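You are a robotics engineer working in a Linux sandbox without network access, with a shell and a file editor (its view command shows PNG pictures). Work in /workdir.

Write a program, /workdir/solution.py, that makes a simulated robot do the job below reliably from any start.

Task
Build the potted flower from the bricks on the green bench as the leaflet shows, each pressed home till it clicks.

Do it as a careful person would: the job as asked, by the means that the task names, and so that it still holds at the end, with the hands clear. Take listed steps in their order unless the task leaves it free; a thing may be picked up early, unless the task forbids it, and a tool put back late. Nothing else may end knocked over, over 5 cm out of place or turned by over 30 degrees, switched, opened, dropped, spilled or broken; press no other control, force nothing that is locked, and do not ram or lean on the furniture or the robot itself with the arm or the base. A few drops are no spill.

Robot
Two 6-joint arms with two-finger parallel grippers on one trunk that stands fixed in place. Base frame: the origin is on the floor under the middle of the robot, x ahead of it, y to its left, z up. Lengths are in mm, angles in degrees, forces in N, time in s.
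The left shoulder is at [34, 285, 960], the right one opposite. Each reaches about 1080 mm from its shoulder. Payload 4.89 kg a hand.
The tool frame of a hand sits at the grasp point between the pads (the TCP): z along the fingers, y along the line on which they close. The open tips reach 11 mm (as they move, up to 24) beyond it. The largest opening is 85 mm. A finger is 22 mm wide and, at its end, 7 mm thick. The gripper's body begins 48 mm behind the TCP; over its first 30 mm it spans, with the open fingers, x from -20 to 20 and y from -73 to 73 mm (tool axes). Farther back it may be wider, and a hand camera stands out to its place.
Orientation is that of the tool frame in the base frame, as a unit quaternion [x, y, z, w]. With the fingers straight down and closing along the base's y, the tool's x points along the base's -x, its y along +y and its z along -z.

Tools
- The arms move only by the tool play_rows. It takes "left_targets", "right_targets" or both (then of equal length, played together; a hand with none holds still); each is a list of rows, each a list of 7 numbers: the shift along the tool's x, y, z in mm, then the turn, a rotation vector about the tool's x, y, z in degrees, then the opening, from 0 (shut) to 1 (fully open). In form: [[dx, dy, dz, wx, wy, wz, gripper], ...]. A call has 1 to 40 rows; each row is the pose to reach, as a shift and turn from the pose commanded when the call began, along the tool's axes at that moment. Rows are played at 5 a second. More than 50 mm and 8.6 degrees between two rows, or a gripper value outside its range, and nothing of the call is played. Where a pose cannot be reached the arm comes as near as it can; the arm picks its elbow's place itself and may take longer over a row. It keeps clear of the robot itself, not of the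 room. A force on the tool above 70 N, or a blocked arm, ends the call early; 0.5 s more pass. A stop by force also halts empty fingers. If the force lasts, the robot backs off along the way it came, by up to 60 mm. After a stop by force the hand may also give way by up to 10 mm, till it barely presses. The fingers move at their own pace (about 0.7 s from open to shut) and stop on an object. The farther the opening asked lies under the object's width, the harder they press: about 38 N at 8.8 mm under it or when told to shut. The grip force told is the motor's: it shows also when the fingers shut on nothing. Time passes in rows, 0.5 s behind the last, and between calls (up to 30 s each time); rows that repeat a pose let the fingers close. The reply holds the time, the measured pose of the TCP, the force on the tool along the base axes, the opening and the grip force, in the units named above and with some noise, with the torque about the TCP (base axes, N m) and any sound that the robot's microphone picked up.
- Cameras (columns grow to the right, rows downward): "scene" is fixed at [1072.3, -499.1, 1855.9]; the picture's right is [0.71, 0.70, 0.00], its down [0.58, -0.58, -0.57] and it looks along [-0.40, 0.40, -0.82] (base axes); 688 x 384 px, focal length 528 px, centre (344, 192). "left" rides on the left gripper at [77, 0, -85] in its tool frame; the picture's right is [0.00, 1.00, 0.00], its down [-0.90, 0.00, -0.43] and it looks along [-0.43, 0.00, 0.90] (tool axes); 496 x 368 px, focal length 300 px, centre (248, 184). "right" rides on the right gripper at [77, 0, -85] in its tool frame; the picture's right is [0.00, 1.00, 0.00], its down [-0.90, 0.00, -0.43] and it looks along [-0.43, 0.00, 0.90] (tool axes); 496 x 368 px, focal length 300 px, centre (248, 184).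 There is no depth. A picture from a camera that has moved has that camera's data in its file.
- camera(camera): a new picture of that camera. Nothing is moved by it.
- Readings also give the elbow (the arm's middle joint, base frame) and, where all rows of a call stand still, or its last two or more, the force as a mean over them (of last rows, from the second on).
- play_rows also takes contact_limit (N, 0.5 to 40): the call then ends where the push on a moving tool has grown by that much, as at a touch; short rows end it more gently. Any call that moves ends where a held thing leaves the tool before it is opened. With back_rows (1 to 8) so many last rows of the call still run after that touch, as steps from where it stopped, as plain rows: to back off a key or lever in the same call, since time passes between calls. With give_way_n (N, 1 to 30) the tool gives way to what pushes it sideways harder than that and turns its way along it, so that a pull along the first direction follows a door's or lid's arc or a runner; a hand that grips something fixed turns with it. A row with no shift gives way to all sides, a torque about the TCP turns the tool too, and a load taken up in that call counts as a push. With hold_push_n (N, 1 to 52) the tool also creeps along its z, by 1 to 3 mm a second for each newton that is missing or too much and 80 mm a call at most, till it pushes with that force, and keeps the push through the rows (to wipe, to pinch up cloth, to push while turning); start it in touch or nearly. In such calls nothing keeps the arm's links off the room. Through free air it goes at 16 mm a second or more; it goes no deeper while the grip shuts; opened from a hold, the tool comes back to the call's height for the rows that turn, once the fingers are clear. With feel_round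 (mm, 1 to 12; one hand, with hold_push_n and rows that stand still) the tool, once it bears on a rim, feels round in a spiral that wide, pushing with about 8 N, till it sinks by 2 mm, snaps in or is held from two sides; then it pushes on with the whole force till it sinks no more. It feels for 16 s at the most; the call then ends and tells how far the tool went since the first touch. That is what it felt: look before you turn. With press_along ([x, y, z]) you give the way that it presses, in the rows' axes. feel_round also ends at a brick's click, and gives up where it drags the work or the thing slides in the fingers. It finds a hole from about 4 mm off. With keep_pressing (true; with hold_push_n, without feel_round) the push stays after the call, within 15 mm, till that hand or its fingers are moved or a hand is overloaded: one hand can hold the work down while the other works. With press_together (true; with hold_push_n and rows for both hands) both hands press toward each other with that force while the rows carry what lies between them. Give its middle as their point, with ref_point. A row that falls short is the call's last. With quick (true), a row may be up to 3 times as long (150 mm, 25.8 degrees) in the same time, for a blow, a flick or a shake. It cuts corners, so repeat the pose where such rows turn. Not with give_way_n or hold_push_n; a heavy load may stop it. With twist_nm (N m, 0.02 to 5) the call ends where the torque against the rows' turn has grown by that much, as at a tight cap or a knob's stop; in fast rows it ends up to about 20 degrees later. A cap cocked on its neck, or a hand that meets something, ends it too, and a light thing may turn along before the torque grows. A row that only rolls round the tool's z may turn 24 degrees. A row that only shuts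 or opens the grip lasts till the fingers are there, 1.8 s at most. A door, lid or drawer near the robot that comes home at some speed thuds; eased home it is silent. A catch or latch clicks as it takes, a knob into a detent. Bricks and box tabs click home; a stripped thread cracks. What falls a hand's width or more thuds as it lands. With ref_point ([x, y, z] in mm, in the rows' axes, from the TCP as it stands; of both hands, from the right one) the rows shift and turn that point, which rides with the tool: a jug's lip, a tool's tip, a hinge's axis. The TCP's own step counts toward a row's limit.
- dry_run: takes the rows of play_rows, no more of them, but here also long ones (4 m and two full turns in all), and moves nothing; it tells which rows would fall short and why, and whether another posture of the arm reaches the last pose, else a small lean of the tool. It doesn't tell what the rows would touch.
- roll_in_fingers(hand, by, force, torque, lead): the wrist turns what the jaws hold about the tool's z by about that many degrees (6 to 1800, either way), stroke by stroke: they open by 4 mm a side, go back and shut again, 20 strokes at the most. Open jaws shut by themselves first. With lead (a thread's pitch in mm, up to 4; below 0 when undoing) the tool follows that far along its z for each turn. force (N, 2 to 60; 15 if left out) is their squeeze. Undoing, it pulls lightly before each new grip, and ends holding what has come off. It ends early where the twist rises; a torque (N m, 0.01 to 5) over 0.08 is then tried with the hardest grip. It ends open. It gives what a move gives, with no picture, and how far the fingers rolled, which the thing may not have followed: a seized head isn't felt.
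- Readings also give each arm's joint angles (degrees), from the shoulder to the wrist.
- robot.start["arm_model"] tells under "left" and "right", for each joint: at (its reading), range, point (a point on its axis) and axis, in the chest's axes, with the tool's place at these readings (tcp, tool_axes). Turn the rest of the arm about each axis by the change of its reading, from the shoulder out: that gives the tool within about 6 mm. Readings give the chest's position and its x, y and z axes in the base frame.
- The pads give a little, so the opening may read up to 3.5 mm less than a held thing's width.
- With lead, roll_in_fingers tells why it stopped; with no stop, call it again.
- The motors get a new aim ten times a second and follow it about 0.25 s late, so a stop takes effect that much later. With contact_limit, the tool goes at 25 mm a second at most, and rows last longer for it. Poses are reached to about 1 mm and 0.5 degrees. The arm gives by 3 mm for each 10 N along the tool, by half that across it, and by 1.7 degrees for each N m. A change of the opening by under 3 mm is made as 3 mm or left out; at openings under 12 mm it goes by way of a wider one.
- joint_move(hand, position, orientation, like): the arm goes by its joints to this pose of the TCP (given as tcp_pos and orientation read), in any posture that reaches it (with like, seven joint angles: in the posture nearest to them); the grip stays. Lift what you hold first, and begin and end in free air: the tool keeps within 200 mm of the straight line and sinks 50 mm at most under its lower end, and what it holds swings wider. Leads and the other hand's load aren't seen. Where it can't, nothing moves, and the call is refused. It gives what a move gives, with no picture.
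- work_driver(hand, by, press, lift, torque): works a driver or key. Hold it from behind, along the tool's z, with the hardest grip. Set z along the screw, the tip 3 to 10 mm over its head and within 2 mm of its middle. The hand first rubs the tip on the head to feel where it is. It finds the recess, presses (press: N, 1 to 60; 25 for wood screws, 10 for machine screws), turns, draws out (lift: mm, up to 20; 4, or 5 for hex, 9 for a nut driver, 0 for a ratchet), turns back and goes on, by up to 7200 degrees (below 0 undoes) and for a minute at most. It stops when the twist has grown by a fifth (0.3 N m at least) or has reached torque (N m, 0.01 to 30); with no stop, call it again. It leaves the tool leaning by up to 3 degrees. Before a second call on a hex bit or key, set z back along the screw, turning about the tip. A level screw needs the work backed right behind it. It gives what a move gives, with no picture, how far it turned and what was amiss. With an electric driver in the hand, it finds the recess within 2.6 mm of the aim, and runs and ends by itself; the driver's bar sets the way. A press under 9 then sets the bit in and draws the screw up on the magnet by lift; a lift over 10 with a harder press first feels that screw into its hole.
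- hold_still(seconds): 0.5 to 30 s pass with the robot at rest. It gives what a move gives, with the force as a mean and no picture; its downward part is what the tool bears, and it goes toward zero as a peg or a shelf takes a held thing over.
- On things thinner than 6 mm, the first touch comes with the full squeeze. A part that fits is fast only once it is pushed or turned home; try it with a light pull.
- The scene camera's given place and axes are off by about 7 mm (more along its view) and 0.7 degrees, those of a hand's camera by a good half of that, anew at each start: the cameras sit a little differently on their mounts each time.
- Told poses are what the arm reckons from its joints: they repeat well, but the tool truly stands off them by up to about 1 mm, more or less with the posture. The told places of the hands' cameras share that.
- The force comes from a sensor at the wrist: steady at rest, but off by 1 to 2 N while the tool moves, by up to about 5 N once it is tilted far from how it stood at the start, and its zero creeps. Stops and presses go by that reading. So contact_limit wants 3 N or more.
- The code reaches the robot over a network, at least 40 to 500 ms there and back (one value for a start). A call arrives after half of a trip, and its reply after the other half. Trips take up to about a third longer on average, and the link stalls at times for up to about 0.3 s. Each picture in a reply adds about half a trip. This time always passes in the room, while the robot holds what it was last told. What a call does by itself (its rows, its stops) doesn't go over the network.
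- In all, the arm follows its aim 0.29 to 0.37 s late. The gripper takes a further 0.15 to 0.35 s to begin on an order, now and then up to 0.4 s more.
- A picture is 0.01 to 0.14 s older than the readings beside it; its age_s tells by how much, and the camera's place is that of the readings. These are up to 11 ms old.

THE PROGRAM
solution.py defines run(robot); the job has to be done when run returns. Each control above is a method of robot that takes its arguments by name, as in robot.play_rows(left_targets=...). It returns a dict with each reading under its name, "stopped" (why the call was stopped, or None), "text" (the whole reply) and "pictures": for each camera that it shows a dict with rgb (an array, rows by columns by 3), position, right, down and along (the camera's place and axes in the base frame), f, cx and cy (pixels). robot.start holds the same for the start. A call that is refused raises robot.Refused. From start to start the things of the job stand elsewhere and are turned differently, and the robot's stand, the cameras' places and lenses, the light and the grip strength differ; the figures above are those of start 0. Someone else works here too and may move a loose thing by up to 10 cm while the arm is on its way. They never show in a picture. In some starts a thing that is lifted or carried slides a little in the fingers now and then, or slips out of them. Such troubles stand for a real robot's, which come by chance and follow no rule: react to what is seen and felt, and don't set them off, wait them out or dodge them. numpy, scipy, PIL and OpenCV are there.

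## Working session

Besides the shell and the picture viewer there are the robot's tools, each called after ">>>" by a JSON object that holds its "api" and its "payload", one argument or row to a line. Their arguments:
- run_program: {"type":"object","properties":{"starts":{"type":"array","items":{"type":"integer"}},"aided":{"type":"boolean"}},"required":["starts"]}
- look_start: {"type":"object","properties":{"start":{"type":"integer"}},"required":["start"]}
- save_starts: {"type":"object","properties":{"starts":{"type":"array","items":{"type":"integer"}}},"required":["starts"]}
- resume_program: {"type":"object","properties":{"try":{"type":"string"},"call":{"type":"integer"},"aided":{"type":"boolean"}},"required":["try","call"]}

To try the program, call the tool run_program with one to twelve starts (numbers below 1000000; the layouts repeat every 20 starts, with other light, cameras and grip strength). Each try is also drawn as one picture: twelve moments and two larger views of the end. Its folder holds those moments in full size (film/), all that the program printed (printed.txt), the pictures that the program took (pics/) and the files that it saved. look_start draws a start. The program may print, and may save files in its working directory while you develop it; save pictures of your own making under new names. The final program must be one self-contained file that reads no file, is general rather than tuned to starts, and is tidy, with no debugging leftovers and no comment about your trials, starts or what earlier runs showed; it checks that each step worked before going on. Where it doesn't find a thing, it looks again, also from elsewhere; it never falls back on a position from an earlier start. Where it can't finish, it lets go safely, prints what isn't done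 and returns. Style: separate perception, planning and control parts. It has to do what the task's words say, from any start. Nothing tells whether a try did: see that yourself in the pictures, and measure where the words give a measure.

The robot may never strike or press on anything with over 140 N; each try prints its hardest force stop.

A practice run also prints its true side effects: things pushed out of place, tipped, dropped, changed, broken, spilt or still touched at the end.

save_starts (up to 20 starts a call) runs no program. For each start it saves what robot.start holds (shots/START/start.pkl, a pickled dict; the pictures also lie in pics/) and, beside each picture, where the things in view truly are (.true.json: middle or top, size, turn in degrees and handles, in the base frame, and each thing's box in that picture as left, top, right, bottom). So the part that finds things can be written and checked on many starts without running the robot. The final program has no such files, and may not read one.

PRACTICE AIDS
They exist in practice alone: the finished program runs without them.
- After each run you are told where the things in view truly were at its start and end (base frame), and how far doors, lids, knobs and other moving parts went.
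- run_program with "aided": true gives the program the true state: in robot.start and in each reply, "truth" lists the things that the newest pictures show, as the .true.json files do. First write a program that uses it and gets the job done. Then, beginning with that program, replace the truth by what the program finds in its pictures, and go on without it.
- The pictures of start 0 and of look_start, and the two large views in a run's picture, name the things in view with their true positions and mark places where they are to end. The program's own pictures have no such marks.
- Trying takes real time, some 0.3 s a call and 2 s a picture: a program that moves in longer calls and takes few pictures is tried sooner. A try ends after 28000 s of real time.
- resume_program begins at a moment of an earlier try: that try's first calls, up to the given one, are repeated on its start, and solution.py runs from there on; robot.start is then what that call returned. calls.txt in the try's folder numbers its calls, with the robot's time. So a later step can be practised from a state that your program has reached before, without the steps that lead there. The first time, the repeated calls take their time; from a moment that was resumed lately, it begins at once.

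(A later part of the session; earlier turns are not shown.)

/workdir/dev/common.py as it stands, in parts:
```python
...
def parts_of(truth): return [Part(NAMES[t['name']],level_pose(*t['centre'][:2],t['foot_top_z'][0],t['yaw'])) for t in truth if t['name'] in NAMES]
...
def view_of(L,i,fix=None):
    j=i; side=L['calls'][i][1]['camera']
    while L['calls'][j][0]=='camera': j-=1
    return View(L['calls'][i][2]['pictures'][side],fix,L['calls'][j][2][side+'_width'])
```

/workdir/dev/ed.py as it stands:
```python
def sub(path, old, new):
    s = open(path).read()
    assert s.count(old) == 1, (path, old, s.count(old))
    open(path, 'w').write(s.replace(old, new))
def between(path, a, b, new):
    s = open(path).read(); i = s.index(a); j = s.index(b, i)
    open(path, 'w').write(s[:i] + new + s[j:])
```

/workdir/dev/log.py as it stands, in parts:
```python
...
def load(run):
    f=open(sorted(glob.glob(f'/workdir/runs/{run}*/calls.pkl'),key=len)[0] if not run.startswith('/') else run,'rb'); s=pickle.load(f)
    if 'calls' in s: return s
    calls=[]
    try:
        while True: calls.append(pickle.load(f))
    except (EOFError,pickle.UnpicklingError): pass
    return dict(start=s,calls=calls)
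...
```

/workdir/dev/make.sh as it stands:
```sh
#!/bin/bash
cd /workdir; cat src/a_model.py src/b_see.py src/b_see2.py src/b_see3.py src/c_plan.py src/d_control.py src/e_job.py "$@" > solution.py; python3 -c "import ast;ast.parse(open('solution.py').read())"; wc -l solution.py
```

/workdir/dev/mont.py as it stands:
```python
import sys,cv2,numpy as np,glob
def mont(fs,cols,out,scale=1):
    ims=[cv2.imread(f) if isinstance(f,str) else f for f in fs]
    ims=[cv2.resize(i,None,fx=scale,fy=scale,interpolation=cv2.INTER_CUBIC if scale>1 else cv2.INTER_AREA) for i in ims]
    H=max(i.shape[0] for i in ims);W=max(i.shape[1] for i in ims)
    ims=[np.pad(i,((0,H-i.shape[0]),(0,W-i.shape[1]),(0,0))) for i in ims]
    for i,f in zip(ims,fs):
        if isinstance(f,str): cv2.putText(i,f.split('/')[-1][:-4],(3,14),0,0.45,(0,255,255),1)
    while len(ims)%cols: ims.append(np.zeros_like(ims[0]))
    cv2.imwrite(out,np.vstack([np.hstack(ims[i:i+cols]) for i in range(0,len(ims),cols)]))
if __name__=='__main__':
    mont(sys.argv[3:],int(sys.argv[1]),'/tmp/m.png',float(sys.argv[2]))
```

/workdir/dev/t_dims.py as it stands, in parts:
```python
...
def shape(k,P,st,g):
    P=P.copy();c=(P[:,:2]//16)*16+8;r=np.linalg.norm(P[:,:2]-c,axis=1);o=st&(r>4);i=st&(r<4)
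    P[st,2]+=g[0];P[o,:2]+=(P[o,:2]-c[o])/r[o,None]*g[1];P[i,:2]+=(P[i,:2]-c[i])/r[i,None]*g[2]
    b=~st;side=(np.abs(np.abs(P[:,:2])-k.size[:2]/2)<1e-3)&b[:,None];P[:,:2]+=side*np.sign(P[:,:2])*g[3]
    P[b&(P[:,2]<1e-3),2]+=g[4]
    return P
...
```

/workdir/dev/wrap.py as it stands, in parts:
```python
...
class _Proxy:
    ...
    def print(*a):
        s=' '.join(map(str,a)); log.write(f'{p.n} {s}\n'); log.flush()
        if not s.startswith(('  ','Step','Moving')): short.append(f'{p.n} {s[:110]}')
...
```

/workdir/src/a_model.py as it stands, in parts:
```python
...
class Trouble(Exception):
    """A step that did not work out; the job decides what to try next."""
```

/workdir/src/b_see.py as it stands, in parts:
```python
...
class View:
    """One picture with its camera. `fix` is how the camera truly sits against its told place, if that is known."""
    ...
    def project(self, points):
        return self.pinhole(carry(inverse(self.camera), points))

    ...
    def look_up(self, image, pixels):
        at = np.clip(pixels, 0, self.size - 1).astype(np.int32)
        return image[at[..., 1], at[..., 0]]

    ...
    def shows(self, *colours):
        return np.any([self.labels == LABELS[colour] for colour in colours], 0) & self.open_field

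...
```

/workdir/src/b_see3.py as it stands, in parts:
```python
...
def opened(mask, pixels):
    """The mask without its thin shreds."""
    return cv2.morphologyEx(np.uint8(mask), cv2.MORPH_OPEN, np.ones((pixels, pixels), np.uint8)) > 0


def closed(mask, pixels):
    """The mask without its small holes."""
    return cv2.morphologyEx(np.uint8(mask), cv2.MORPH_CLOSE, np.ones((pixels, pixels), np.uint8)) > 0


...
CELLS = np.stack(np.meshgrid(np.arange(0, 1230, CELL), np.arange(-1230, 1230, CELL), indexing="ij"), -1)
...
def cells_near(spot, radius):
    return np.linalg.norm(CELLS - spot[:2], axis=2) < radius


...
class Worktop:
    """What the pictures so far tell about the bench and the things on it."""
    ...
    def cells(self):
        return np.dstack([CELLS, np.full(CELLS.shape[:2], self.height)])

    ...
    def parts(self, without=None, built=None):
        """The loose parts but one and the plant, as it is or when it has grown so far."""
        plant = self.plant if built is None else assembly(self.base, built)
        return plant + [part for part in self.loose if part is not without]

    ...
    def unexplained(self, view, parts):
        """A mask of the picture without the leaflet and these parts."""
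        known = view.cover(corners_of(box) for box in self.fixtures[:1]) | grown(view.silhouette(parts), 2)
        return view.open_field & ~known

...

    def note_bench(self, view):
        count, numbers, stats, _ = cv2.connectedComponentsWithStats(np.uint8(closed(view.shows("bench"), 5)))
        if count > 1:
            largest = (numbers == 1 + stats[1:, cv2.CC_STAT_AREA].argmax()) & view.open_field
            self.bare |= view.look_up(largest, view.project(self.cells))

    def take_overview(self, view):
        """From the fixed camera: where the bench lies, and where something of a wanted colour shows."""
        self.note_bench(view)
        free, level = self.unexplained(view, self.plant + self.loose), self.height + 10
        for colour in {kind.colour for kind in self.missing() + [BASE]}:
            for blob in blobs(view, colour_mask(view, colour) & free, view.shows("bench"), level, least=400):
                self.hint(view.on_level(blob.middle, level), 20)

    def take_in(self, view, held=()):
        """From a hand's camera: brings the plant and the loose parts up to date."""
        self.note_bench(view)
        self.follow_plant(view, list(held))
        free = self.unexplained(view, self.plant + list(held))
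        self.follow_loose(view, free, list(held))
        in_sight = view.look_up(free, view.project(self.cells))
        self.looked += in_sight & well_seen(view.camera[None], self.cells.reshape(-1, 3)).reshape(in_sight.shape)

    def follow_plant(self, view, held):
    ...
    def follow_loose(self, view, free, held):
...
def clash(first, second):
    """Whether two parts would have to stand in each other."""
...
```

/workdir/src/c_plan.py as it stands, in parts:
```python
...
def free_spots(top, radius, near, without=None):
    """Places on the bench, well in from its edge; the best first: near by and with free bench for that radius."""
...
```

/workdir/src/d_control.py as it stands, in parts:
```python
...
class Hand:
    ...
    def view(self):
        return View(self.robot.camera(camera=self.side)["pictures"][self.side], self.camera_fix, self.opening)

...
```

```bash
cd /workdir; cat src/e_job.py
```

```text
# ======================================================================================================
# The job
# ======================================================================================================

HOVER, TEST_LIFT, MOST_PROUD = STUD_HEIGHT + 1.6, 7.0, 2.5
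NUDGES = [(0, 0), (0, 0), (0.9, 0), (-0.9, 0), (0, 0.9), (0, -0.9)]
MOST_LOOKS, MOST_TROUBLES, MOST_ROUNDS = 12, 14, 40
CLICKED, SLID, NEITHER = range(3)


class Job:
    def __init__(self, robot):
        self.robot = robot
        self.top = Worktop()
        self.hands = {side: Hand(robot, side) for side in ARM_FOOT}
        self.hand = self.hands[BUILDER]
        self.held, self.held_is_seen = None, False
        self.held_width, self.held_opening = 0.0, 0.0
        self.early_pictures = []
        self.failed_grasps = []
        self.search_is_due, self.may_press = False, False

    # Moving and looking

    @property
    def room(self):
        return Room(self.top, self.hand.side)

    def route(self, goal, opening=None):
        return self.room.route(self.hand.pose, goal, max(self.hand.opening, opening or 0), self.held)

    def travel(self, goal, opening=None):
        way = self.route(goal, opening)
        if way is None:
            raise Trouble("there is no clear way to the next place")
        self.hand.follow(way, opening)

    def switch_to(self, side):
        if side != self.hand.side:
            self.travel(PARKING[self.hand.side])
            self.hand = self.hands[side]

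    def look(self):
        view, in_hand = self.hand.view(), []
        if self.held:
            found = held_pose(view, self.held)
            self.held_is_seen = found is not None
            self.held = Part(self.held.kind, found) if self.held_is_seen else self.held
            in_hand = moved([self.held], view.tool)
        self.top.take_in(view, in_hand)
        if self.early_pictures is not None:
            self.early_pictures.append((view.picture, view.opening))
        return view

    def look_from(self, tools):
        """Looks from the first of these poses that the builder can go to with room to spare; None if there is none."""
        self.switch_to(BUILDER)
        opening = None if self.held else FULL_OPENING
        for tool in tools[self.room.gap(tools, FULL_OPENING, self.held) > 15][:15]:
            way = self.route(tool, opening)
            if way:
                self.hand.follow(way, opening)
                return self.look()
        return None

    def overview(self):
        return View(self.robot.camera(camera="scene")["pictures"]["scene"])

    def examine(self, clue):
        """Looks closely, and from several sides if need be, at something that may be a missing part."""
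        top, spot, eyes, outlines = self.top, clue.spot, [], []
        while len(eyes) < 4 and len(outlines) < 3:
            view = self.look_from(close_ups(spot, self.hand.pose, eyes))
            if view is None or clue.colour not in [kind.colour for kind in top.missing()]:
                return
            eyes.append(view.camera[:3, 3])
            outline = top.outline_near(view, clue.colour, spot)
            if outline:
                outlines.append(outline)
                spot = meeting_point(outlines, top.spot_behind(view, outline.middle))
            elif not outlines:
                return
        if len(outlines) > 1:
            top.add_stray(outlines, clue.colour, spot)

    def search(self, is_found, lowest=0.0, clues_after=MOST_LOOKS):
        """Looks from one place after another till the test holds; tells whether it came to hold."""
        top, visited, examined = self.top, [], []
        for count in range(MOST_LOOKS):
            if is_found():
                return True
            wanted = [kind.colour for kind in top.missing()]
            clues = [clue for clue in top.clues if clue.colour in wanted and not any(
                clue.colour == old.colour and np.linalg.norm(clue.spot - old.spot) < 40 for old in examined)]
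            if clues and count >= clues_after:
                examined.append(clues[-1])
                top.clues = [clue for clue in top.clues if clue is not clues[-1]]
                self.examine(clues[-1])
                continue
            if len(visited) in (4, 8) and not self.held:
                self.switch_to(BUILDER)
                if self.route(PARKING[BUILDER]):
                    self.travel(PARKING[BUILDER])
                top.take_overview(self.overview())
            view = self.look_from(vantages(top, self.hand.pose, visited, lowest))
            if view is None:
                break
            visited.append(view.tool)
        return is_found()

    # Getting ready

    def prepare(self):
        top = self.top
        for hand in self.hands.values():
            hand.rise(max(0.0, top.height + ABOVE_LEAFLET + 90 - hand.height))
            hand.follow(glide(hand.side, hand.pose, PARKING[hand.side]), FULL_OPENING)
        overview = self.overview()
        top.note_bench(overview)
        if not self.search(lambda: self.place_leaflet(overview, 0.5 if len(self.early_pictures) < 4 else 0.25),
                           ABOVE_LEAFLET):
            print("The leaflet is nowhere in sight.")
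        top.take_overview(overview)
        if not any(self.attempt(self.calibrate_camera) for _ in range(4)):
            raise Trouble("the base plate could not be seen well enough")
        top.loose, top.clues, top.looked[:] = [], [], 0
        for view in self.early_views():
            top.take_in(view)
        self.attempt(lambda: self.search(lambda: not top.missing(), clues_after=3))
        if self.place_leaflet(overview, 0.25):
            if max(leaflet_share(view, top.leaflet) for view in self.early_views()) > 0.15:
                top.leaflet_margin = np.array([20.0, 7.0, 10.0])
        self.early_pictures = None
        orient_base(top)

    def early_views(self):
        return (View(picture, self.hand.camera_fix, opening) for picture, opening in self.early_pictures)

    def place_leaflet(self, overview, least_share):
        leaflet, share = find_leaflet([overview, *self.early_views()], self.top.height)
        if share > least_share:
            self.top.leaflet = leaflet
        return share > least_share

    def calibrate_camera(self):
        """Feels the bench's height, and learns from close views of the base plate how the camera sits."""
        top, hand, views = self.top, self.hand, []
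        if self.search(lambda: top.base is not None):
            for tool in calibration_poses(top):
                if self.route(tool, FULL_OPENING):
                    self.travel(tool, FULL_OPENING)
                    views.append(self.look())
            self.feel_bench()
            hand.camera_fix = calibrate(views, top.base)
        if hand.camera_fix is None:
            top.base, top.looked[:] = None, 0
            raise Trouble("the base plate does not show clearly")

    def feel_bench(self):
        top, hand = self.top, self.hand
        for spot in free_spots(top, 50, top.base[:3, 3])[:200]:
            tool = tool_pose(spot + (0, 0, tip_reach(0)), facing_yaw(BUILDER, spot))
            above = shifted(tool, (0, 0, LOOK_HEIGHT))
            if self.room.gap_from_above([tool], 0)[0] > 15 and self.route(above):
                self.travel(above, 0)
                if not hand.feel(shifted(tool, (0, 0, -LIFT))):
                    raise Trouble("the fingers did not meet the bench")
                top.set_height(hand.height - tip_reach(hand.opening))
                hand.rise(LOOK_HEIGHT)
                return
        raise Trouble("there is no bare spot to feel the bench on")

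    # Taking parts and setting them down

    def pick(self, planned):
        """Takes a part, after a last look at it from close by."""
        self.switch_to(planned.side)
        top, hand, kind = self.top, self.hand, planned.part.kind
        self.failed_grasps.append(planned.tool)
        self.travel(shifted(planned.tool, (0, 0, LOOK_HEIGHT)), planned.opening)
        view = self.look()
        grasp = regrasp(top, planned)
        if grasp is None:
            top.doubt(planned.part)
            raise Trouble(f"the {kind} is not as it was")
        top.loose.remove(grasp.part)
        top.add_clue(kind.colour, grasp.part.middle)
        self.lower_fingers(grasp, hand.as_seen_in(view, grasp.tool))
        hand.set_fingers(0)
        if not grasp.width - 4 < hand.opening < grasp.breadth + 3:
            hand.set_fingers(grasp.opening)
            raise Trouble(f"the fingers did not close on the {kind}")
        self.held, self.held_width, self.held_opening = as_held(grasp), max(grasp.width, hand.opening), hand.opening
        if is_on_plant(top, grasp.part) and self.sticks_to_plant():
            self.let_go()
            self.may_press = True
            raise Trouble(f"the {kind} sticks to the plant")
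        self.failed_grasps.pop()
        top.clues.pop()
        hand.rise(LIFT)

    def lower_fingers(self, grasp, tool):
        """Brings the open fingers down beside a part; for a low grip they feel for the bench."""
        hand = self.hand
        hand.move(shifted(tool, (0, 0, 24)), within=0.8)
        if fingertip_height(grasp.tool, grasp.width) < self.top.height + 2:
            lengthening = (tip_reach(grasp.width) - tip_reach(hand.opening)) * -tool[2, 2]
            expected = tool[2, 3] - lengthening - (fingertip_height(grasp.tool, grasp.width) - self.top.height)
            if not hand.feel(shifted(tool, (0, 0, -7 - lengthening))) or abs(hand.height - expected) > 3.5:
                raise Trouble(f"the fingers did not reach the bench beside the {grasp.part.kind}")
            hand.move(shifted(tool, (0, 0, hand.height - expected)), within=0.4)
        elif hand.feel(tool):
            raise Trouble(f"a finger met something on the way down to the {grasp.part.kind}")

    def check_hold(self):
        if self.hand.opening < self.held_opening - 2.5:
            raise Trouble(f"the fingers have lost their hold on the {self.held.kind}")

    def sticks_to_plant(self):
        """Raises the held part a little; if the plant comes along, sets both down again."""
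        hand, start, before = self.hand, self.hand.pose, self.hand.view()
        hand.rise(TEST_LIFT)
        sticks = plant_came_along(before, hand.view(), self.top, self.held)
        if sticks:
            hand.feel(shifted(start, (0, 0, -2)))
        return sticks

    def let_go(self):
        self.hand.set_fingers(self.held_width + OPENING_SPARE)
        self.held = None

    def leave_part(self):
        """Lets go of the held part where it is, and looks how it has come to lie."""
        part = moved([self.held], self.hand.pose)[0]
        self.let_go()
        self.top.hint(part.middle, 80)
        self.top.add_clue(part.kind.colour, part.middle)
        self.search_is_due = True
        self.hand.rise(LOOK_HEIGHT)
        self.look()

    def find_landing(self):
        """The nearest place to set the held part down, with its studs as near to upright as the arm allows."""
        hand, held = self.hand, self.held
        for tilt, _ in [*righting_tilts(held), (0, 0)]:
            for tool in islice(landings(self.top, hand.side, held, self.held_width, hand.pose, tilt), 30):
                if self.route(shifted(tool, (0, 0, LIFT))):
                    return tool
        raise Trouble(f"there is no place to put the {held.kind} down")

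    def set_down(self, tool):
        """Sets the held part down on the bench with the tool about at this pose, or elsewhere if it is not free."""
        top, hand = self.top, self.hand
        for is_last in (False, False, True):
            spot = np.append(carry(tool, self.held.middle)[:2], top.height)
            self.travel(shifted(tool, (0, 0, LIFT)))
            self.look()
            tool = landing(self.held, self.held_width, spot, *yaw_and_tilt(tool))
            if is_last or self.room.gap_from_above([tool], self.held_width + OPENING_SPARE, self.held, 0)[0] > 1:
                hand.feel(shifted(tool, (0, 0, -8)))
                self.check_hold()
                if is_last or hand.height < tool[2, 3] + 4.5:
                    break
                hand.rise(LIFT)
            top.cluttered |= cells_near(spot, 25)
            tool = self.find_landing()
        self.leave_part()

    # Setting parts in

    def aim(self):
        """Brings the held part over its slot and looks; gives the tool's pose with the part pressed home."""
        top, hand = self.top, self.hand
        for _ in range(5):
            options = seatings(top, top.built, self.held, self.held_width)
            if not options:
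                raise Trouble(f"the {self.held.kind} cannot be set in as it is held")
            turn, tool, _ = min(options, key=lambda option: awkwardness(*option[1:])
                                + turn_between(hand.pose, option[1]) / 150)
            self.travel(shifted(tool, (0, 0, LIFT)))
            view = self.look()
            if not self.held_is_seen or not is_held_square(self.held):
                raise Trouble(f"the {self.held.kind} has slid in the fingers")
            if top.plant_is_fresh:
                seated = seat_pose(view, top, moved([self.held], view.tool)) @ turn @ inverse(self.held.pose)
                if distance(seated, tool) < 8 and turn_between(seated, tool) < 5:
                    return hand.as_seen_in(view, seated)
            elif not self.search(lambda: top.plant_is_fresh):
                break
        raise Trouble("the plant cannot be made out")

    def lower_onto_studs(self, seated):
        """Comes down beside any neighbour, closes up to it, and feels for the studs."""
        hand, aside = self.hand, neighbour_clearance(self.top)
        hand.move(shifted(seated, aside + (0, 0, LIFT)))
        if hand.feel(shifted(seated, aside + (0, 0, HOVER))):
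            raise Trouble(f"the {self.held.kind} met something above its slot")
        hand.move(shifted(seated, (0, 0, HOVER)), within=0.25)
        if not hand.feel(shifted(seated, (0, 0, -2)), 4):
            raise Trouble(f"the {self.held.kind} did not meet the studs")
        self.check_hold()

    def press_in(self, seated):
        """One try at pressing the held part home; tells whether it clicked, slid in the fingers, or did neither."""
        hand = self.hand
        hand.click_heights = []
        self.lower_onto_studs(seated)
        print(f"   first {hand.height - seated[2, 3]:.1f}")  # DEBUG
        for _ in range(2):
            if not hand.press_home(seated[2, 3], firm_push(self.top.built)):
                print(f"   slid {hand.height - seated[2, 3]:.1f} {np.round(np.array(hand.click_heights) - seated[2, 3], 1)}")  # DEBUG
                return SLID
            print(f"   end {hand.height - seated[2, 3]:.1f} {np.round(np.array(hand.click_heights) - seated[2, 3], 1)}")  # DEBUG
            if hand.has_clicked_at(seated[2, 3]):
                return CLICKED
        return NEITHER

    def set_in(self):
        """Presses the held part home in the next slot; one that slides or sticks is left there for the fingertips."""
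        self.may_press = True
        for nudge in NUDGES:
            seated = self.aim() @ pose((*nudge, 0))
            outcome = self.press_in(seated)
            if outcome == CLICKED:
                self.let_go()
                self.hand.move(shifted(seated, (0, 0, LOOK_HEIGHT)))
                return self.count_in(MOST_PROUD)
            if outcome == SLID or self.sticks_to_plant():
                return self.leave_part()
            self.hand.move(shifted(seated, (0, 0, LIFT)))
        raise Trouble(f"the {self.held.kind} does not find the studs")

    def press_with_fingertips(self, part):
        """Presses on top of a part that lies in its slot, and feels whether it has gone down all the way."""
        self.switch_to(BUILDER)
        top, hand, self.may_press = self.top, self.hand, False
        hand.click_heights, tools = [], pressing_poses(top, hand.pose)
        self.travel(shifted(tools[0], (0, 0, LIFT)), 0)
        for tool in tools:
            hand.move(shifted(tool, (0, 0, hand.height - tool[2, 3])))
            if hand.feel(shifted(tool, (0, 0, -3))) and hand.height < tool[2, 3] + 2 * STUD_HEIGHT:
                hand.press_home(tool[2, 3], firm_push(top.built))
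            is_down = abs(hand.height - tool[2, 3]) < HOME_WITHIN
            print(f"   fingertips {hand.height - tool[2, 3]:.1f} {np.round(np.array(hand.click_heights) - tool[2, 3], 1)}")  # DEBUG
            hand.rise(12)
            if is_down and hand.has_clicked_at(tool[2, 3]):
                break
        hand.move(shifted(tools[0], (0, 0, LOOK_HEIGHT)), FULL_OPENING)
        if not is_down:
            self.look()
            raise Trouble(f"the {part.kind} does not go home")
        top.loose.remove(part)
        self.count_in(np.inf)

    def count_in(self, most_proud):
        """Counts the next slot as filled, unless views of the plant show it empty or its part standing too high."""
        top, number, slot, eyes, denials = self.top, self.top.built, SLOTS[self.top.built], [], 0
        top.built += 1
        view = self.look()
        while view and denials < 2:
            part, match = part_in_slot(view, top.base, number)
            print("   confirm", top.plant_is_fresh, np.round(match, 2), (part.pose - top.plant[-1].pose)[2, 3].round(1))  # DEBUG
            if top.plant_is_fresh and is_borne_out(match):
                if part.pose[2, 3] < top.plant[-1].pose[2, 3] + most_proud:
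                    break
                top.built -= 1
                top.loose.append(part)
                raise Trouble(f"the {slot.kind} stands too high")
            denials += top.plant_is_fresh and match.edges < 0.55
            eyes.append(view.camera[:3, 3])
            view = len(eyes) < 3 and self.look_from(close_ups(part.middle, self.hand.pose, eyes))
        if denials > 1:
            top.hint(top.base[:3, 3], 130)
            top.built -= 1
            raise Trouble(f"the {slot.kind} is not in its slot")
        print(f"Step {slot.step}: the {slot.kind} is pressed home.")

    # The order of work

    def transfer(self, parts):
        """Brings one of these parts, or one in their way, to where the builder can take it; False if it cannot."""
        plan = best_transfer(self.top, parts, {**PARKING, self.hand.side: self.hand.pose}, self.failed_grasps)
        if plan:
            print(f"Moving the {plan.grasp.part.kind} to where it is easier to take.")
            print("  ", round(plan.cost, 1), plan.grasp.side, tuple(plan.grasp.style), plan.grasp.part.middle.round(), plan.grasp.part.pose[:3, 2].round(2), plan.landing[:3, 3].round(), np.round(yaw_and_tilt(plan.landing)))  # DEBUG
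            self.pick(plan.grasp)
            self.set_down(plan.landing)
        return plan is not None

    def advance(self, may_tidy):
        """Does the next useful thing: looks for parts, brings an awkward one to hand, or sets one in."""
        top, kind = self.top, SLOTS[self.top.built].kind
        if self.search_is_due or not any(part.kind == kind for part in top.loose):
            self.search(lambda: not top.missing(), clues_after=0)
            self.search_is_due = False
        strays = [part for part in top.loose if is_on_plant(top, part)]
        for part in strays:
            if self.may_press and lies_in_slot(top, part):
                return self.press_with_fingertips(part)
        if may_tidy and not strays and self.transfer([part for part in top.loose if not is_handy(top, part, part)]):
            return None
        candidates = strays or [part for part in top.loose if part.kind == kind]
        options = [(cost + discredit(grasp, self.failed_grasps), grasp) for part in candidates
                   for cost, grasp in direct_grasps(top, part, top.built, top.parts(part))]
        if options:
            self.pick(min(options, key=itemgetter(0))[1])
            self.set_in()
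        elif not self.transfer(candidates):
            for part in candidates:
                top.doubt(part)
            top.looked *= 0.5
            top.caution *= 0.6
            raise Trouble(f"no {candidates[0].kind if strays else kind} can be taken")

    def recover(self):
        """Leaves the hand empty and in free air."""
        top, hand = self.top, self.hand
        hand.rest(1.0)
        if self.held and hand.opening < self.held_width - 9:
            print(f"The {self.held.kind} has slipped out of the fingers.")
            print("  ", hand.pose[:3, 3].round())  # DEBUG
            top.hint(hand.pose[:3, 3], 150)
            self.held = None
        if self.held:
            self.held_opening = hand.opening
            self.look()
            if is_on_plant(top, moved([self.held], hand.pose)[0]) and self.sticks_to_plant():
                self.leave_part()
        if self.room.gap([hand.pose], hand.opening, self.held, 0)[0] < 20 or hand.height < top.height + 120:
            hand.rise(LIFT)
        if self.held:
            self.set_down(self.find_landing())

    def attempt(self, step):
        """Runs a step and tells whether it went without trouble; after trouble it clears up as far as it can."""
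        for is_first, action in ((True, step), (False, self.recover), (False, self.recover), (False, self.recover)):
            try:
                action()
                return is_first
            except Trouble as trouble:
                print(f"Trouble: {trouble}.")
                self.search_is_due = True
        if self.held:
            raise Trouble(f"the {self.held.kind} cannot be put down")
        return False

    def build(self):
        top = self.top
        self.prepare()
        while top.built < len(SLOTS):
            built, troubles, top.caution = top.built, 0, 1.0
            for count in range(MOST_ROUNDS):
                may_tidy = troubles < MOST_TROUBLES / 2 and count < MOST_ROUNDS / 2
                troubles += not self.attempt(lambda: self.advance(may_tidy))
                if top.built != built or troubles == MOST_TROUBLES:
                    break
            if top.built == built:
                raise Trouble(f"the {SLOTS[built].kind} of step {SLOTS[built].step} could not be set in")

    def withdraw(self):
        """Lets go of anything still held, as low as it will go, and takes the arm out of the way."""
        hand = self.hand
        if self.held:
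            hand.feel(shifted(hand.pose, (0, 0, max(-115.0, self.top.height - hand.height))))
            self.let_go()
            hand.rise(LOOK_HEIGHT)
        self.travel(PARKING[hand.side])


def run(robot):
    job = Job(robot)
    try:
        job.build()
        print("The potted flower is built.")
    except Trouble as trouble:
        left = ", ".join(f"{slot.kind} (step {slot.step})" for slot in SLOTS[job.top.built:])
        print(f"Not finished: {trouble}. Still to be set in: {left}.")
    try:
        job.withdraw()
    except Trouble as trouble:
        print(f"The arm could not be parked: {trouble}.")
```

```bash
cd /workdir; cat dev/common.py dev/log.py dev/wrap.py dev/state.py; cat > /tmp/t9.py <<'E'
import sys; sys.path.insert(0,'/workdir/dev')
from common import *
from log import load
L=load('014_start13')
top=Worktop(); 
p=np.array([[820,-290,740.],[810,-270,740.],[830,-260,740]])
ims=[]
for i,c in enumerate(L['calls'][:160]):
    if c[0]=='camera':
        cam=c[1]['camera']; v=View(c[2]['pictures'][cam],None,None if cam=='scene' else c[2][cam+'_width'])
        top.bare[:]=False; top.note_bench(v)
        hit=top.bare[cells_near(p[0],15)].mean()
        if hit>0:
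            print(i,cam,hit)
            im=np.uint8(v.rgb[...,::-1]).copy()
            b=v.shows('bench'); im2=im.copy(); im2[b]=(255,0,255)
            for u in v.project(p): cv2.circle(im2,(int(u[0]),int(u[1])),3,(0,255,255),-1)
            ims+= [cv2.resize(im,(496,368)),cv2.resize(im2,(496,368))]
cv2.imwrite('/tmp/m.png',np.vstack([np.hstack(ims[i:i+2]) for i in range(0,min(len(ims),6),2)]))
E
python3 /tmp/t9.py
```

```text
import pickle,json,sys,time,os
for _f in ('a_model','b_see','b_see2','b_see3','c_plan','d_control','e_job'):
    exec(compile(open(f'/workdir/src/{_f}.py').read(),f'/workdir/src/{_f}.py','exec'))
from mont import mont
np.set_printoptions(suppress=True,precision=2,linewidth=200)
NAMES={'blue base plate':BASE,'orange two-by-four brick':POT,'black two-by-four building plate':SOIL,'green two-by-two brick':STEM,'green two-by-six building plate':LEAVES,'red two-by-four brick':LONG_PETAL,'red two-by-two brick':SHORT_PETAL,'yellow two-by-two brick':HEART,'white two-by-two building tile':CAP}
def parts_of(truth): return [Part(NAMES[t['name']],level_pose(*t['centre'][:2],t['foot_top_z'][0],t['yaw'])) for t in truth if t['name'] in NAMES]
PAL=np.uint8([(255,0,255),(150,190,160),(128,128,128),(255,255,255),(0,0,0),(0,0,220),(0,128,255),(0,230,230),(0,120,0),(220,60,0)])
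def lab(v):
    im=PAL[v.labels].copy(); im[~v.open_field]//=2; return im
def draw(v,groups,k=2,others=()):
    im=cv2.resize(np.uint8(v.rgb[...,::-1]),None,fx=k,fy=k,interpolation=cv2.INTER_CUBIC)
    for g in groups:
        p,_,_=visible_edges(v,g,[o for o in others if o not in g]); u=v.project(p); u=u[v.look_up(v.open_field,u)]
        for x,y in (u*k).astype(int): im[y:y+1,x:x+1]=(255,255,0)
    return im
def state(run,i):
    d=pickle.load(open(f'/tmp/st_{run}_{i}.pkl','rb')); top=Worktop(); top.__dict__.update(d['top']); P=lambda p:Part(Kind(*p[0]),p[1])
    top.loose=[P(p) for p in top.loose]; top.clues=[Clue(*c) for c in top.clues]; d['held']=d['held'] and P(d['held']); return top,d
def view_of(L,i,fix=None):
    j=i; side=L['calls'][i][1]['camera']
    while L['calls'][j][0]=='camera': j-=1
    return View(L['calls'][i][2]['pictures'][side],fix,L['calls'][j][2][side+'_width'])
import sys,pickle,glob,numpy as np
from scipy.spatial.transform import Rotation as R
np.set_printoptions(suppress=True,precision=1,linewidth=200)
def load(run):
    f=open(sorted(glob.glob(f'/workdir/runs/{run}*/calls.pkl'),key=len)[0] if not run.startswith('/') else run,'rb'); s=pickle.load(f)
    if 'calls' in s: return s
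    calls=[]
    try:
        while True: calls.append(pickle.load(f))
    except (EOFError,pickle.UnpicklingError): pass
    return dict(start=s,calls=calls)
def yt(q):
    M=R.from_quat(q).as_matrix(); return round(np.degrees(np.arctan2(M[1,1],M[0,1]))-90),round(np.degrees(np.arctan2(M[2,0],-M[2,2])))
def line(i,c):
    n,kw,r=c
    if 'refused' in r: return f'{i} {n} REFUSED {r["refused"][:200]}'
    if n=='camera': return f'{i} camera {kw["camera"]}'
    side='left' if 'left_targets' in kw or kw.get('hand')=='left' else 'right'
    rows=kw.get(side+'_targets',[[0]*7])
    o={k:v for k,v in kw.items() if 'targets' not in k}
    if side+'_tcp_pos' not in r: return f'{i} {n} {r.get("text")[:300]}'
    return f"{i} t{r['time_s']:.0f} {n[:4]} {side[0]} n{len(rows)} g{rows[-1][6]*85:.0f} {o or ''} p{np.array(r[side+'_tcp_pos'])} {yt(r[side+'_orientation'])} F{np.array(r[side+'_contact_force'])} w{r[side+'_width']} {r.get('heard') or ''} {(r['stopped'] or '')[:70]}"
if __name__=='__main__':
    L=load(sys.argv[1]); a=int(sys.argv[2]) if len(sys.argv)>2 else 0; b=int(sys.argv[3]) if len(sys.argv)>3 else 10**6
    for i,c in enumerate(L['calls']):
        if a<=i<b: print(line(i,c))

# ---- development logger (not part of the final program)
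import pickle as _pickle, time as _time, traceback as _tb, resource as _res, builtins as _b
_run=run
class _Proxy:
    def __init__(s,r):
        s._r=r; s.start=r.start; s.Refused=r.Refused; s.n=0; s.pics=0; s.f=open('calls.pkl','wb'); _pickle.dump(r.start,s.f)
    def __getattr__(s,n):
        f=getattr(s._r,n)
        def g(**kw):
            s.n+=1; s.pics+=n=='camera'
            try: r=f(**kw)
            except Exception as e:
                _pickle.dump((n,kw,{'refused':str(e)}),s.f); raise
            _pickle.dump((n,kw,r),s.f); s.f.flush()
            if 'leant' in r.get('text',''): print('!!!',[l for l in r['text'].split('\n') if 'leant' in l])
            return r
        return g
def run(robot):
    global print
    p=_Proxy(robot); log=open('log.txt','w'); t=_time.time(); short=[]
    def print(*a):
        s=' '.join(map(str,a)); log.write(f'{p.n} {s}\n'); log.flush()
        if not s.startswith(('  ','Step','Moving')): short.append(f'{p.n} {s[:110]}')
    try: globals().get('experiment',_run)(p)
    except Exception: print('CRASH',_tb.format_exc()[-100:]); log.write(_tb.format_exc())
    finally:
        p.f.close(); log.close()
        _b.print('\n'.join(short[-4:]))
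        _b.print(f'{len(short)} notes, {p.n} calls, {p.pics} pics, cpu {_time.process_time():.0f}s, real {_time.time()-t:.0f}s, rss {_res.getrusage(0).ru_maxrss//1024}MB')
"""state.py RUN STOP... : replays a run with its own source and pickles the worktop at those calls to /tmp/st_RUN_STOP.pkl"""
import sys,os; sys.path.insert(0,'/workdir/dev')
from replay import *
def dump(job,path):
    t=job.top; P=lambda p:(tuple(p.kind),p.pose)
    d={k:v for k,v in t.__dict__.items() if k not in('loose','fresh','clues')}
    d.update(loose=[P(p) for p in t.loose],clues=[tuple(c) for c in t.clues])
    pickle.dump(dict(top=d,held=job.held and P(job.held),width=job.held_width,hand=job.hand.pose,side=job.hand.side,opening=job.hand.opening,fix=job.hands['right'].camera_fix,failed=job.failed_grasps),open(path,'wb'))
if __name__=='__main__':
    run=sys.argv[1]; stops=sorted(map(int,sys.argv[2:])); L=load(run); m=module(run,f'/workdir/runs/{run}/solution.py'); m.print=lambda *a:None
    class F(Fake):
        def __getattr__(s,n):
            if s.i in stops: dump(job,f'/tmp/st_{run}_{s.i}.pkl')
            return Fake.__getattr__(s,n)
    job=m.Job(F(L,stops[-1]))
    try: job.build()
    except Diverged as e: print(e)Traceback (most recent call last):
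  File "/tmp/t9.py", line 10, in <module>
    cam=c[1]['camera']; v=View(c[2]['pictures'][cam],None,None if cam=='scene' else c[2][cam+'_width'])
                                                                                    ~~~~^^^^^^^^^^^^^^
KeyError: 'right_width'
```

```bash
cd /workdir; sed -i "s/v=View(c\[2\]\['pictures'\]\[cam\],None,None if cam=='scene' else c\[2\]\[cam+'_width'\])/v=View(c[2]['pictures'][cam]) if cam=='scene' else view_of(L,i)/" /tmp/t9.py; python3 /tmp/t9.py
```

```text
8 right 0.75
```

View /tmp/m.png

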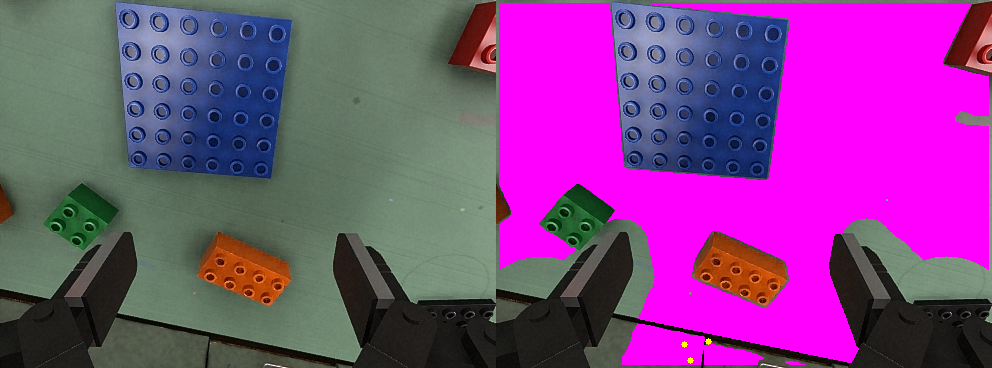

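```bash
cd /workdir; cat dev/ed.py; cat dev/replay.py; grep -n "bare" src/*.py dev/t_plan.py
```

```text
def sub(path, old, new):
    s = open(path).read()
    assert s.count(old) == 1, (path, old, s.count(old))
    open(path, 'w').write(s.replace(old, new))
def between(path, a, b, new):
    s = open(path).read(); i = s.index(a); j = s.index(b, i)
    open(path, 'w').write(s[:i] + new + s[j:])
"""replay(run, source=None): runs a solution against a logged run as long as the calls agree."""
import sys,pickle,glob,time,numpy as np
sys.path.insert(0,'/workdir/dev')
from log import load,line
class Diverged(BaseException): pass
class Fake:
    class Refused(Exception): pass
    def __init__(s,L,stop=None): s.start=L['start']; s.calls=L['calls']; s.i=0; s.stop=stop
    def __getattr__(s,n):
        def g(**kw):
            if s.i>=len(s.calls) or s.i==s.stop: raise Diverged(f'end at {s.i}')
            name,k,r=s.calls[s.i]
            if name!=n or set(k)!=set(kw): raise Diverged(f'call {s.i}: {n} {list(kw)} vs {name} {list(k)}')
            for key in k:
                if 'targets' in key and np.abs(np.array(k[key][-1])-kw[key][-1]).max()>3: raise Diverged(f'call {s.i}: {kw[key][-1]} vs {k[key][-1]}')
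            s.i+=1
            if 'refused' in r: raise s.Refused(r['refused'])
            return r
        return g
def module(run,source=None):
    path=source or glob.glob(f'/workdir/runs/{run}*/solution.py')[0]
    code=open(path).read().split('# ---- development logger')[0]
    import types; m=types.ModuleType('sol'); sys.modules['sol']=m; exec(compile(code,path,'exec'),m.__dict__); return m
src/b_see3.py:227:    """How the camera truly sits against its told place, from close views of the bare base plate; None if unsure."""
src/b_see3.py:276:        self.bare, self.cluttered, self.hinted = np.zeros((3, *CELLS.shape[:2]), bool)
src/b_see3.py:294:        return (0.02 + grown(self.bare, 4) + 40 * self.hinted) * 0.1 ** self.looked
src/b_see3.py:341:            self.bare |= view.look_up(largest, view.project(self.cells))
src/c_plan.py:173:    places = top.cells[::5, ::5][(grown(top.bare, 5) | cells_near(np.array([550, -50]), 250))[::5, ::5]]
src/c_plan.py:358:    bench = top.bare.copy()
src/e_job.py:173:        raise Trouble("there is no bare spot to feel the bench on")
```

```bash
cd /workdir; cat > /tmp/e.py <<'E'
import sys; sys.path.insert(0,'/workdir/dev')
from ed import *
p='src/b_see3.py'
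sub(p,"""        self.bare, self.cluttered, self.hinted = np.zeros((3, *CELLS.shape[:2]), bool)
        self.looked = np.zeros(CELLS.shape[:2])
""","""        self.cluttered, self.hinted = np.zeros((2, *CELLS.shape[:2]), bool)
        self.looked, self.bench_votes = np.zeros((2, *CELLS.shape[:2]))
""")
sub(p,"""    @property
    def plant(self):
""","""    @property
    def bare(self):
        return self.bench_votes > 0

    @property
    def plant(self):
""")
between(p,"    def note_bench(self, view):","    def take_overview",'''    def note_bench(self, view, held=()):
        """Lets the view vote on each cell: for it if it shows the bench, against it if it shows something unknown."""
        count, numbers, stats, _ = cv2.connectedComponentsWithStats(np.uint8(opened(view.shows("bench"), 3)))
        if count > 1:
            bench = closed(numbers == 1 + stats[1:, cv2.CC_STAT_AREA].argmax(), 5) & view.open_field
            votes = np.where(bench, 1, -1 * self.unexplained(view, [*self.parts(), *held]))
            self.bench_votes = np.clip(self.bench_votes + view.look_up(votes, view.project(self.cells)), -3, 3)

''')
sub(p,"""        self.note_bench(view)
        self.follow_plant(view, list(held))
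        free = self.unexplained(view, self.plant + list(held))
        self.follow_loose(view, free, list(held))
""","""        self.follow_plant(view, list(held))
        free = self.unexplained(view, self.plant + list(held))
        self.follow_loose(view, free, list(held))
        self.note_bench(view, held)
""")
sub('src/c_plan.py',"bench = top.bare.copy()","bench = top.bare")
E
python3 /tmp/e.py
cat > /tmp/t8.py <<'E'
import sys; sys.path.insert(0,'/workdir/dev')
from common import *
from log import load
ims=[]
for run in sys.argv[1:]:
    L=load(run); top=Worktop(); n=0; sv=None
    for i,c in enumerate(L['calls']):
        if c[0]=='camera' and n<18:
            cam=c[1]['camera']; v=View(c[2]['pictures'][cam]) if cam=='scene' else view_of(L,i)
            if cam=='scene' and sv is None: sv=v
            if 'truth' in c[2]:
                ps=parts_of(c[2]['truth']); top.loose=[q for q in top.loose if not any(clash(q,p) for p in ps)]+ps
            top.note_bench(v); n+=1
    im=np.uint8(sv.rgb[...,::-1]).copy()
    for u in sv.project(top.cells[top.bare]): im[int(np.clip(u[1],0,383)),int(np.clip(u[0],0,687))]=(255,0,255)
    for u in sv.project(free_spots(top,54,np.array([900,0,740.]))): cv2.circle(im,(int(u[0]),int(u[1])),1,(0,255,255),-1)
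    ims.append(im)
while len(ims)%2: ims.append(ims[0]*0)
cv2.imwrite('/tmp/m.png',np.vstack([np.hstack(ims[i:i+2]) for i in range(0,len(ims),2)]))
E
python3 /tmp/t8.py 014_start13 014_start19 014_start31 014_start7 012_start0 012_start1 012_start2 012_start5
```

```text
(no output)
```

View /tmp/m.png

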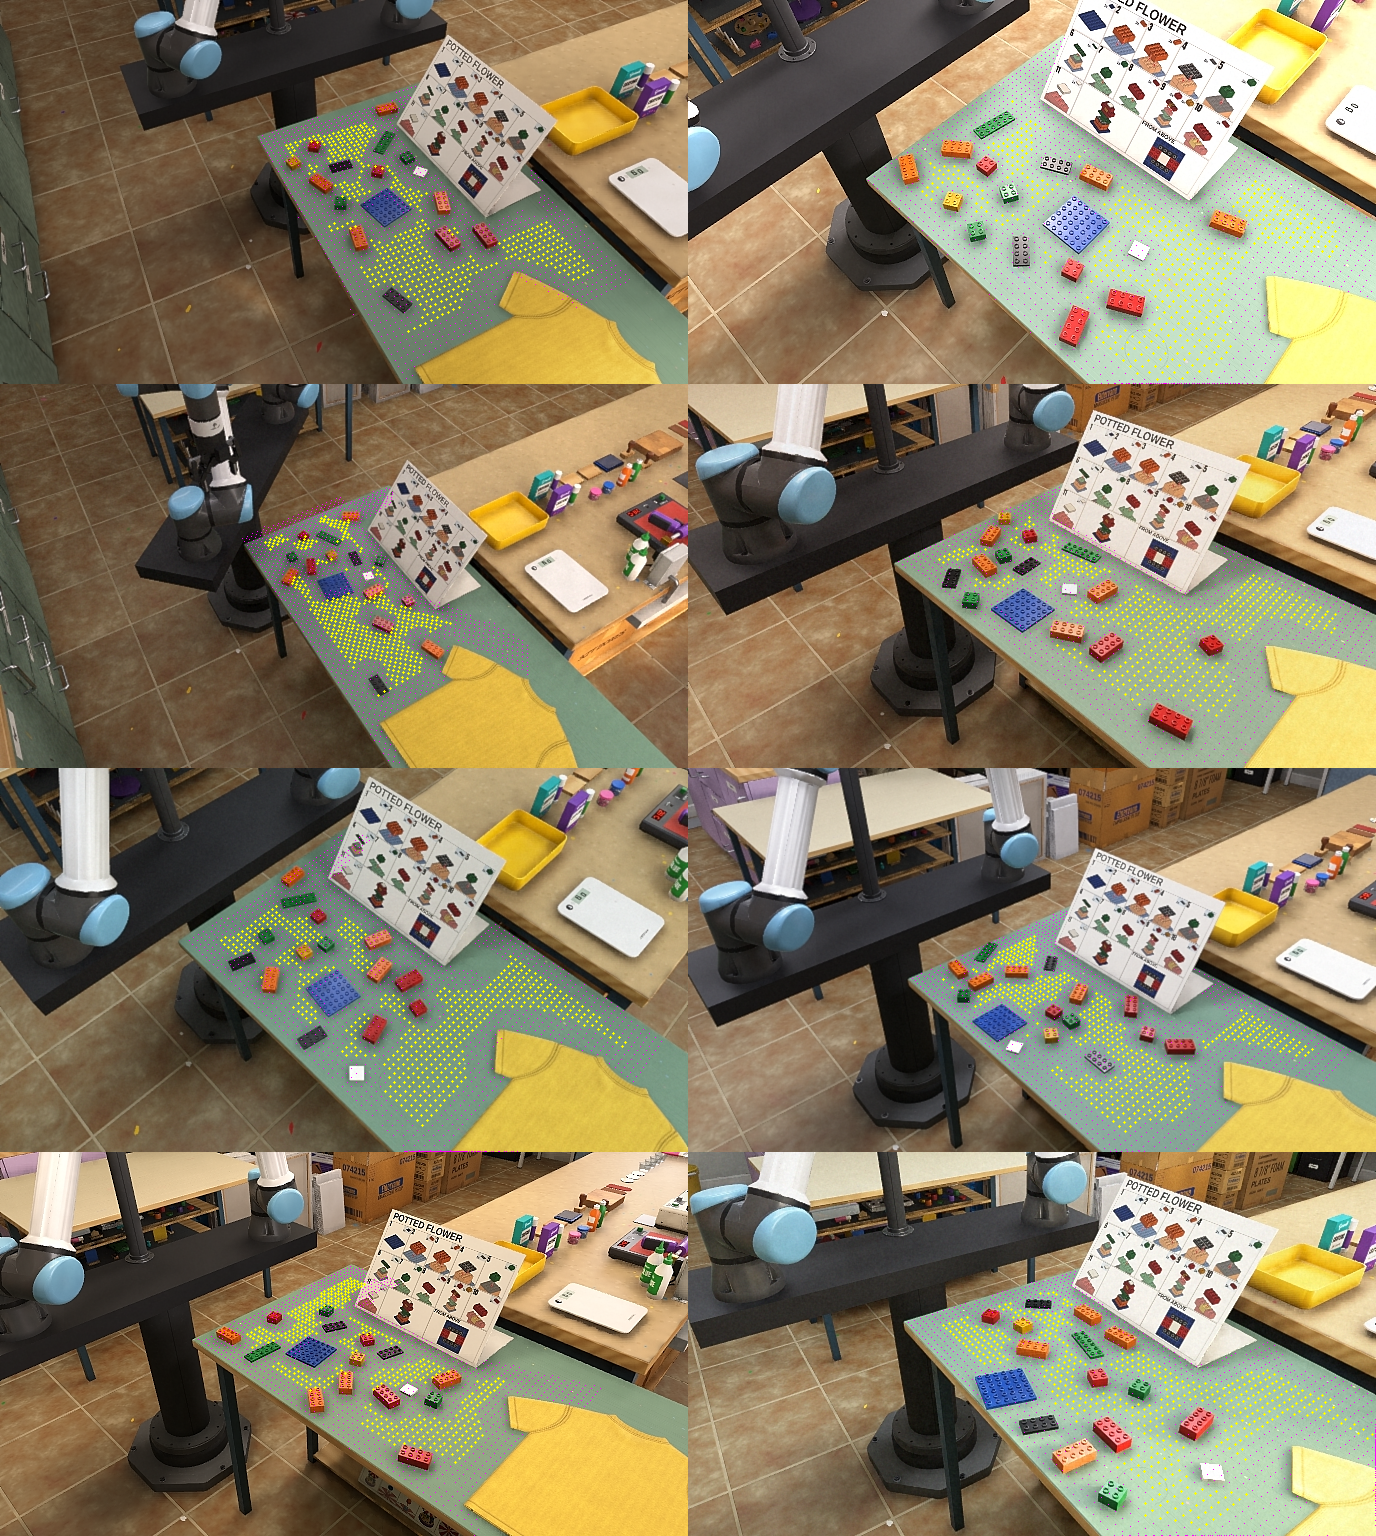

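```bash
cd /workdir; cat > /tmp/e.py <<'E'
import sys; sys.path.insert(0,'/workdir/dev')
from ed import *
sub('src/a_model.py','''    """A step that did not work out; the job decides what to try next."""
''','''    """A step that did not work out; the job decides what to try next."""


# A picture that makes no sense may also upset the sums; that is dealt with like any other trouble.
SETBACKS = (Trouble, ValueError, IndexError, cv2.error)
''')
p='src/e_job.py'
sub(p,'''            except Trouble as trouble:
                print(f"Trouble: {trouble}.")
''','''            except SETBACKS as trouble:
                print(f"Trouble: {trouble}.")
                if not isinstance(trouble, Trouble): print("CRASH", __import__("traceback").format_exc())  # DEBUG
''')
sub(p,'''    except Trouble as trouble:
        left =''','''    except SETBACKS as trouble:
        if not isinstance(trouble, Trouble): print("CRASH", __import__("traceback").format_exc())  # DEBUG
        left =''')
sub(p,'''    except Trouble as trouble:
        print(f"The arm could''','''    except SETBACKS as trouble:
        print(f"The arm could''')
E
python3 /tmp/e.py; dev/make.sh dev/wrap.py; pkill -f mon.txt
```

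```text
2279 solution.py
```

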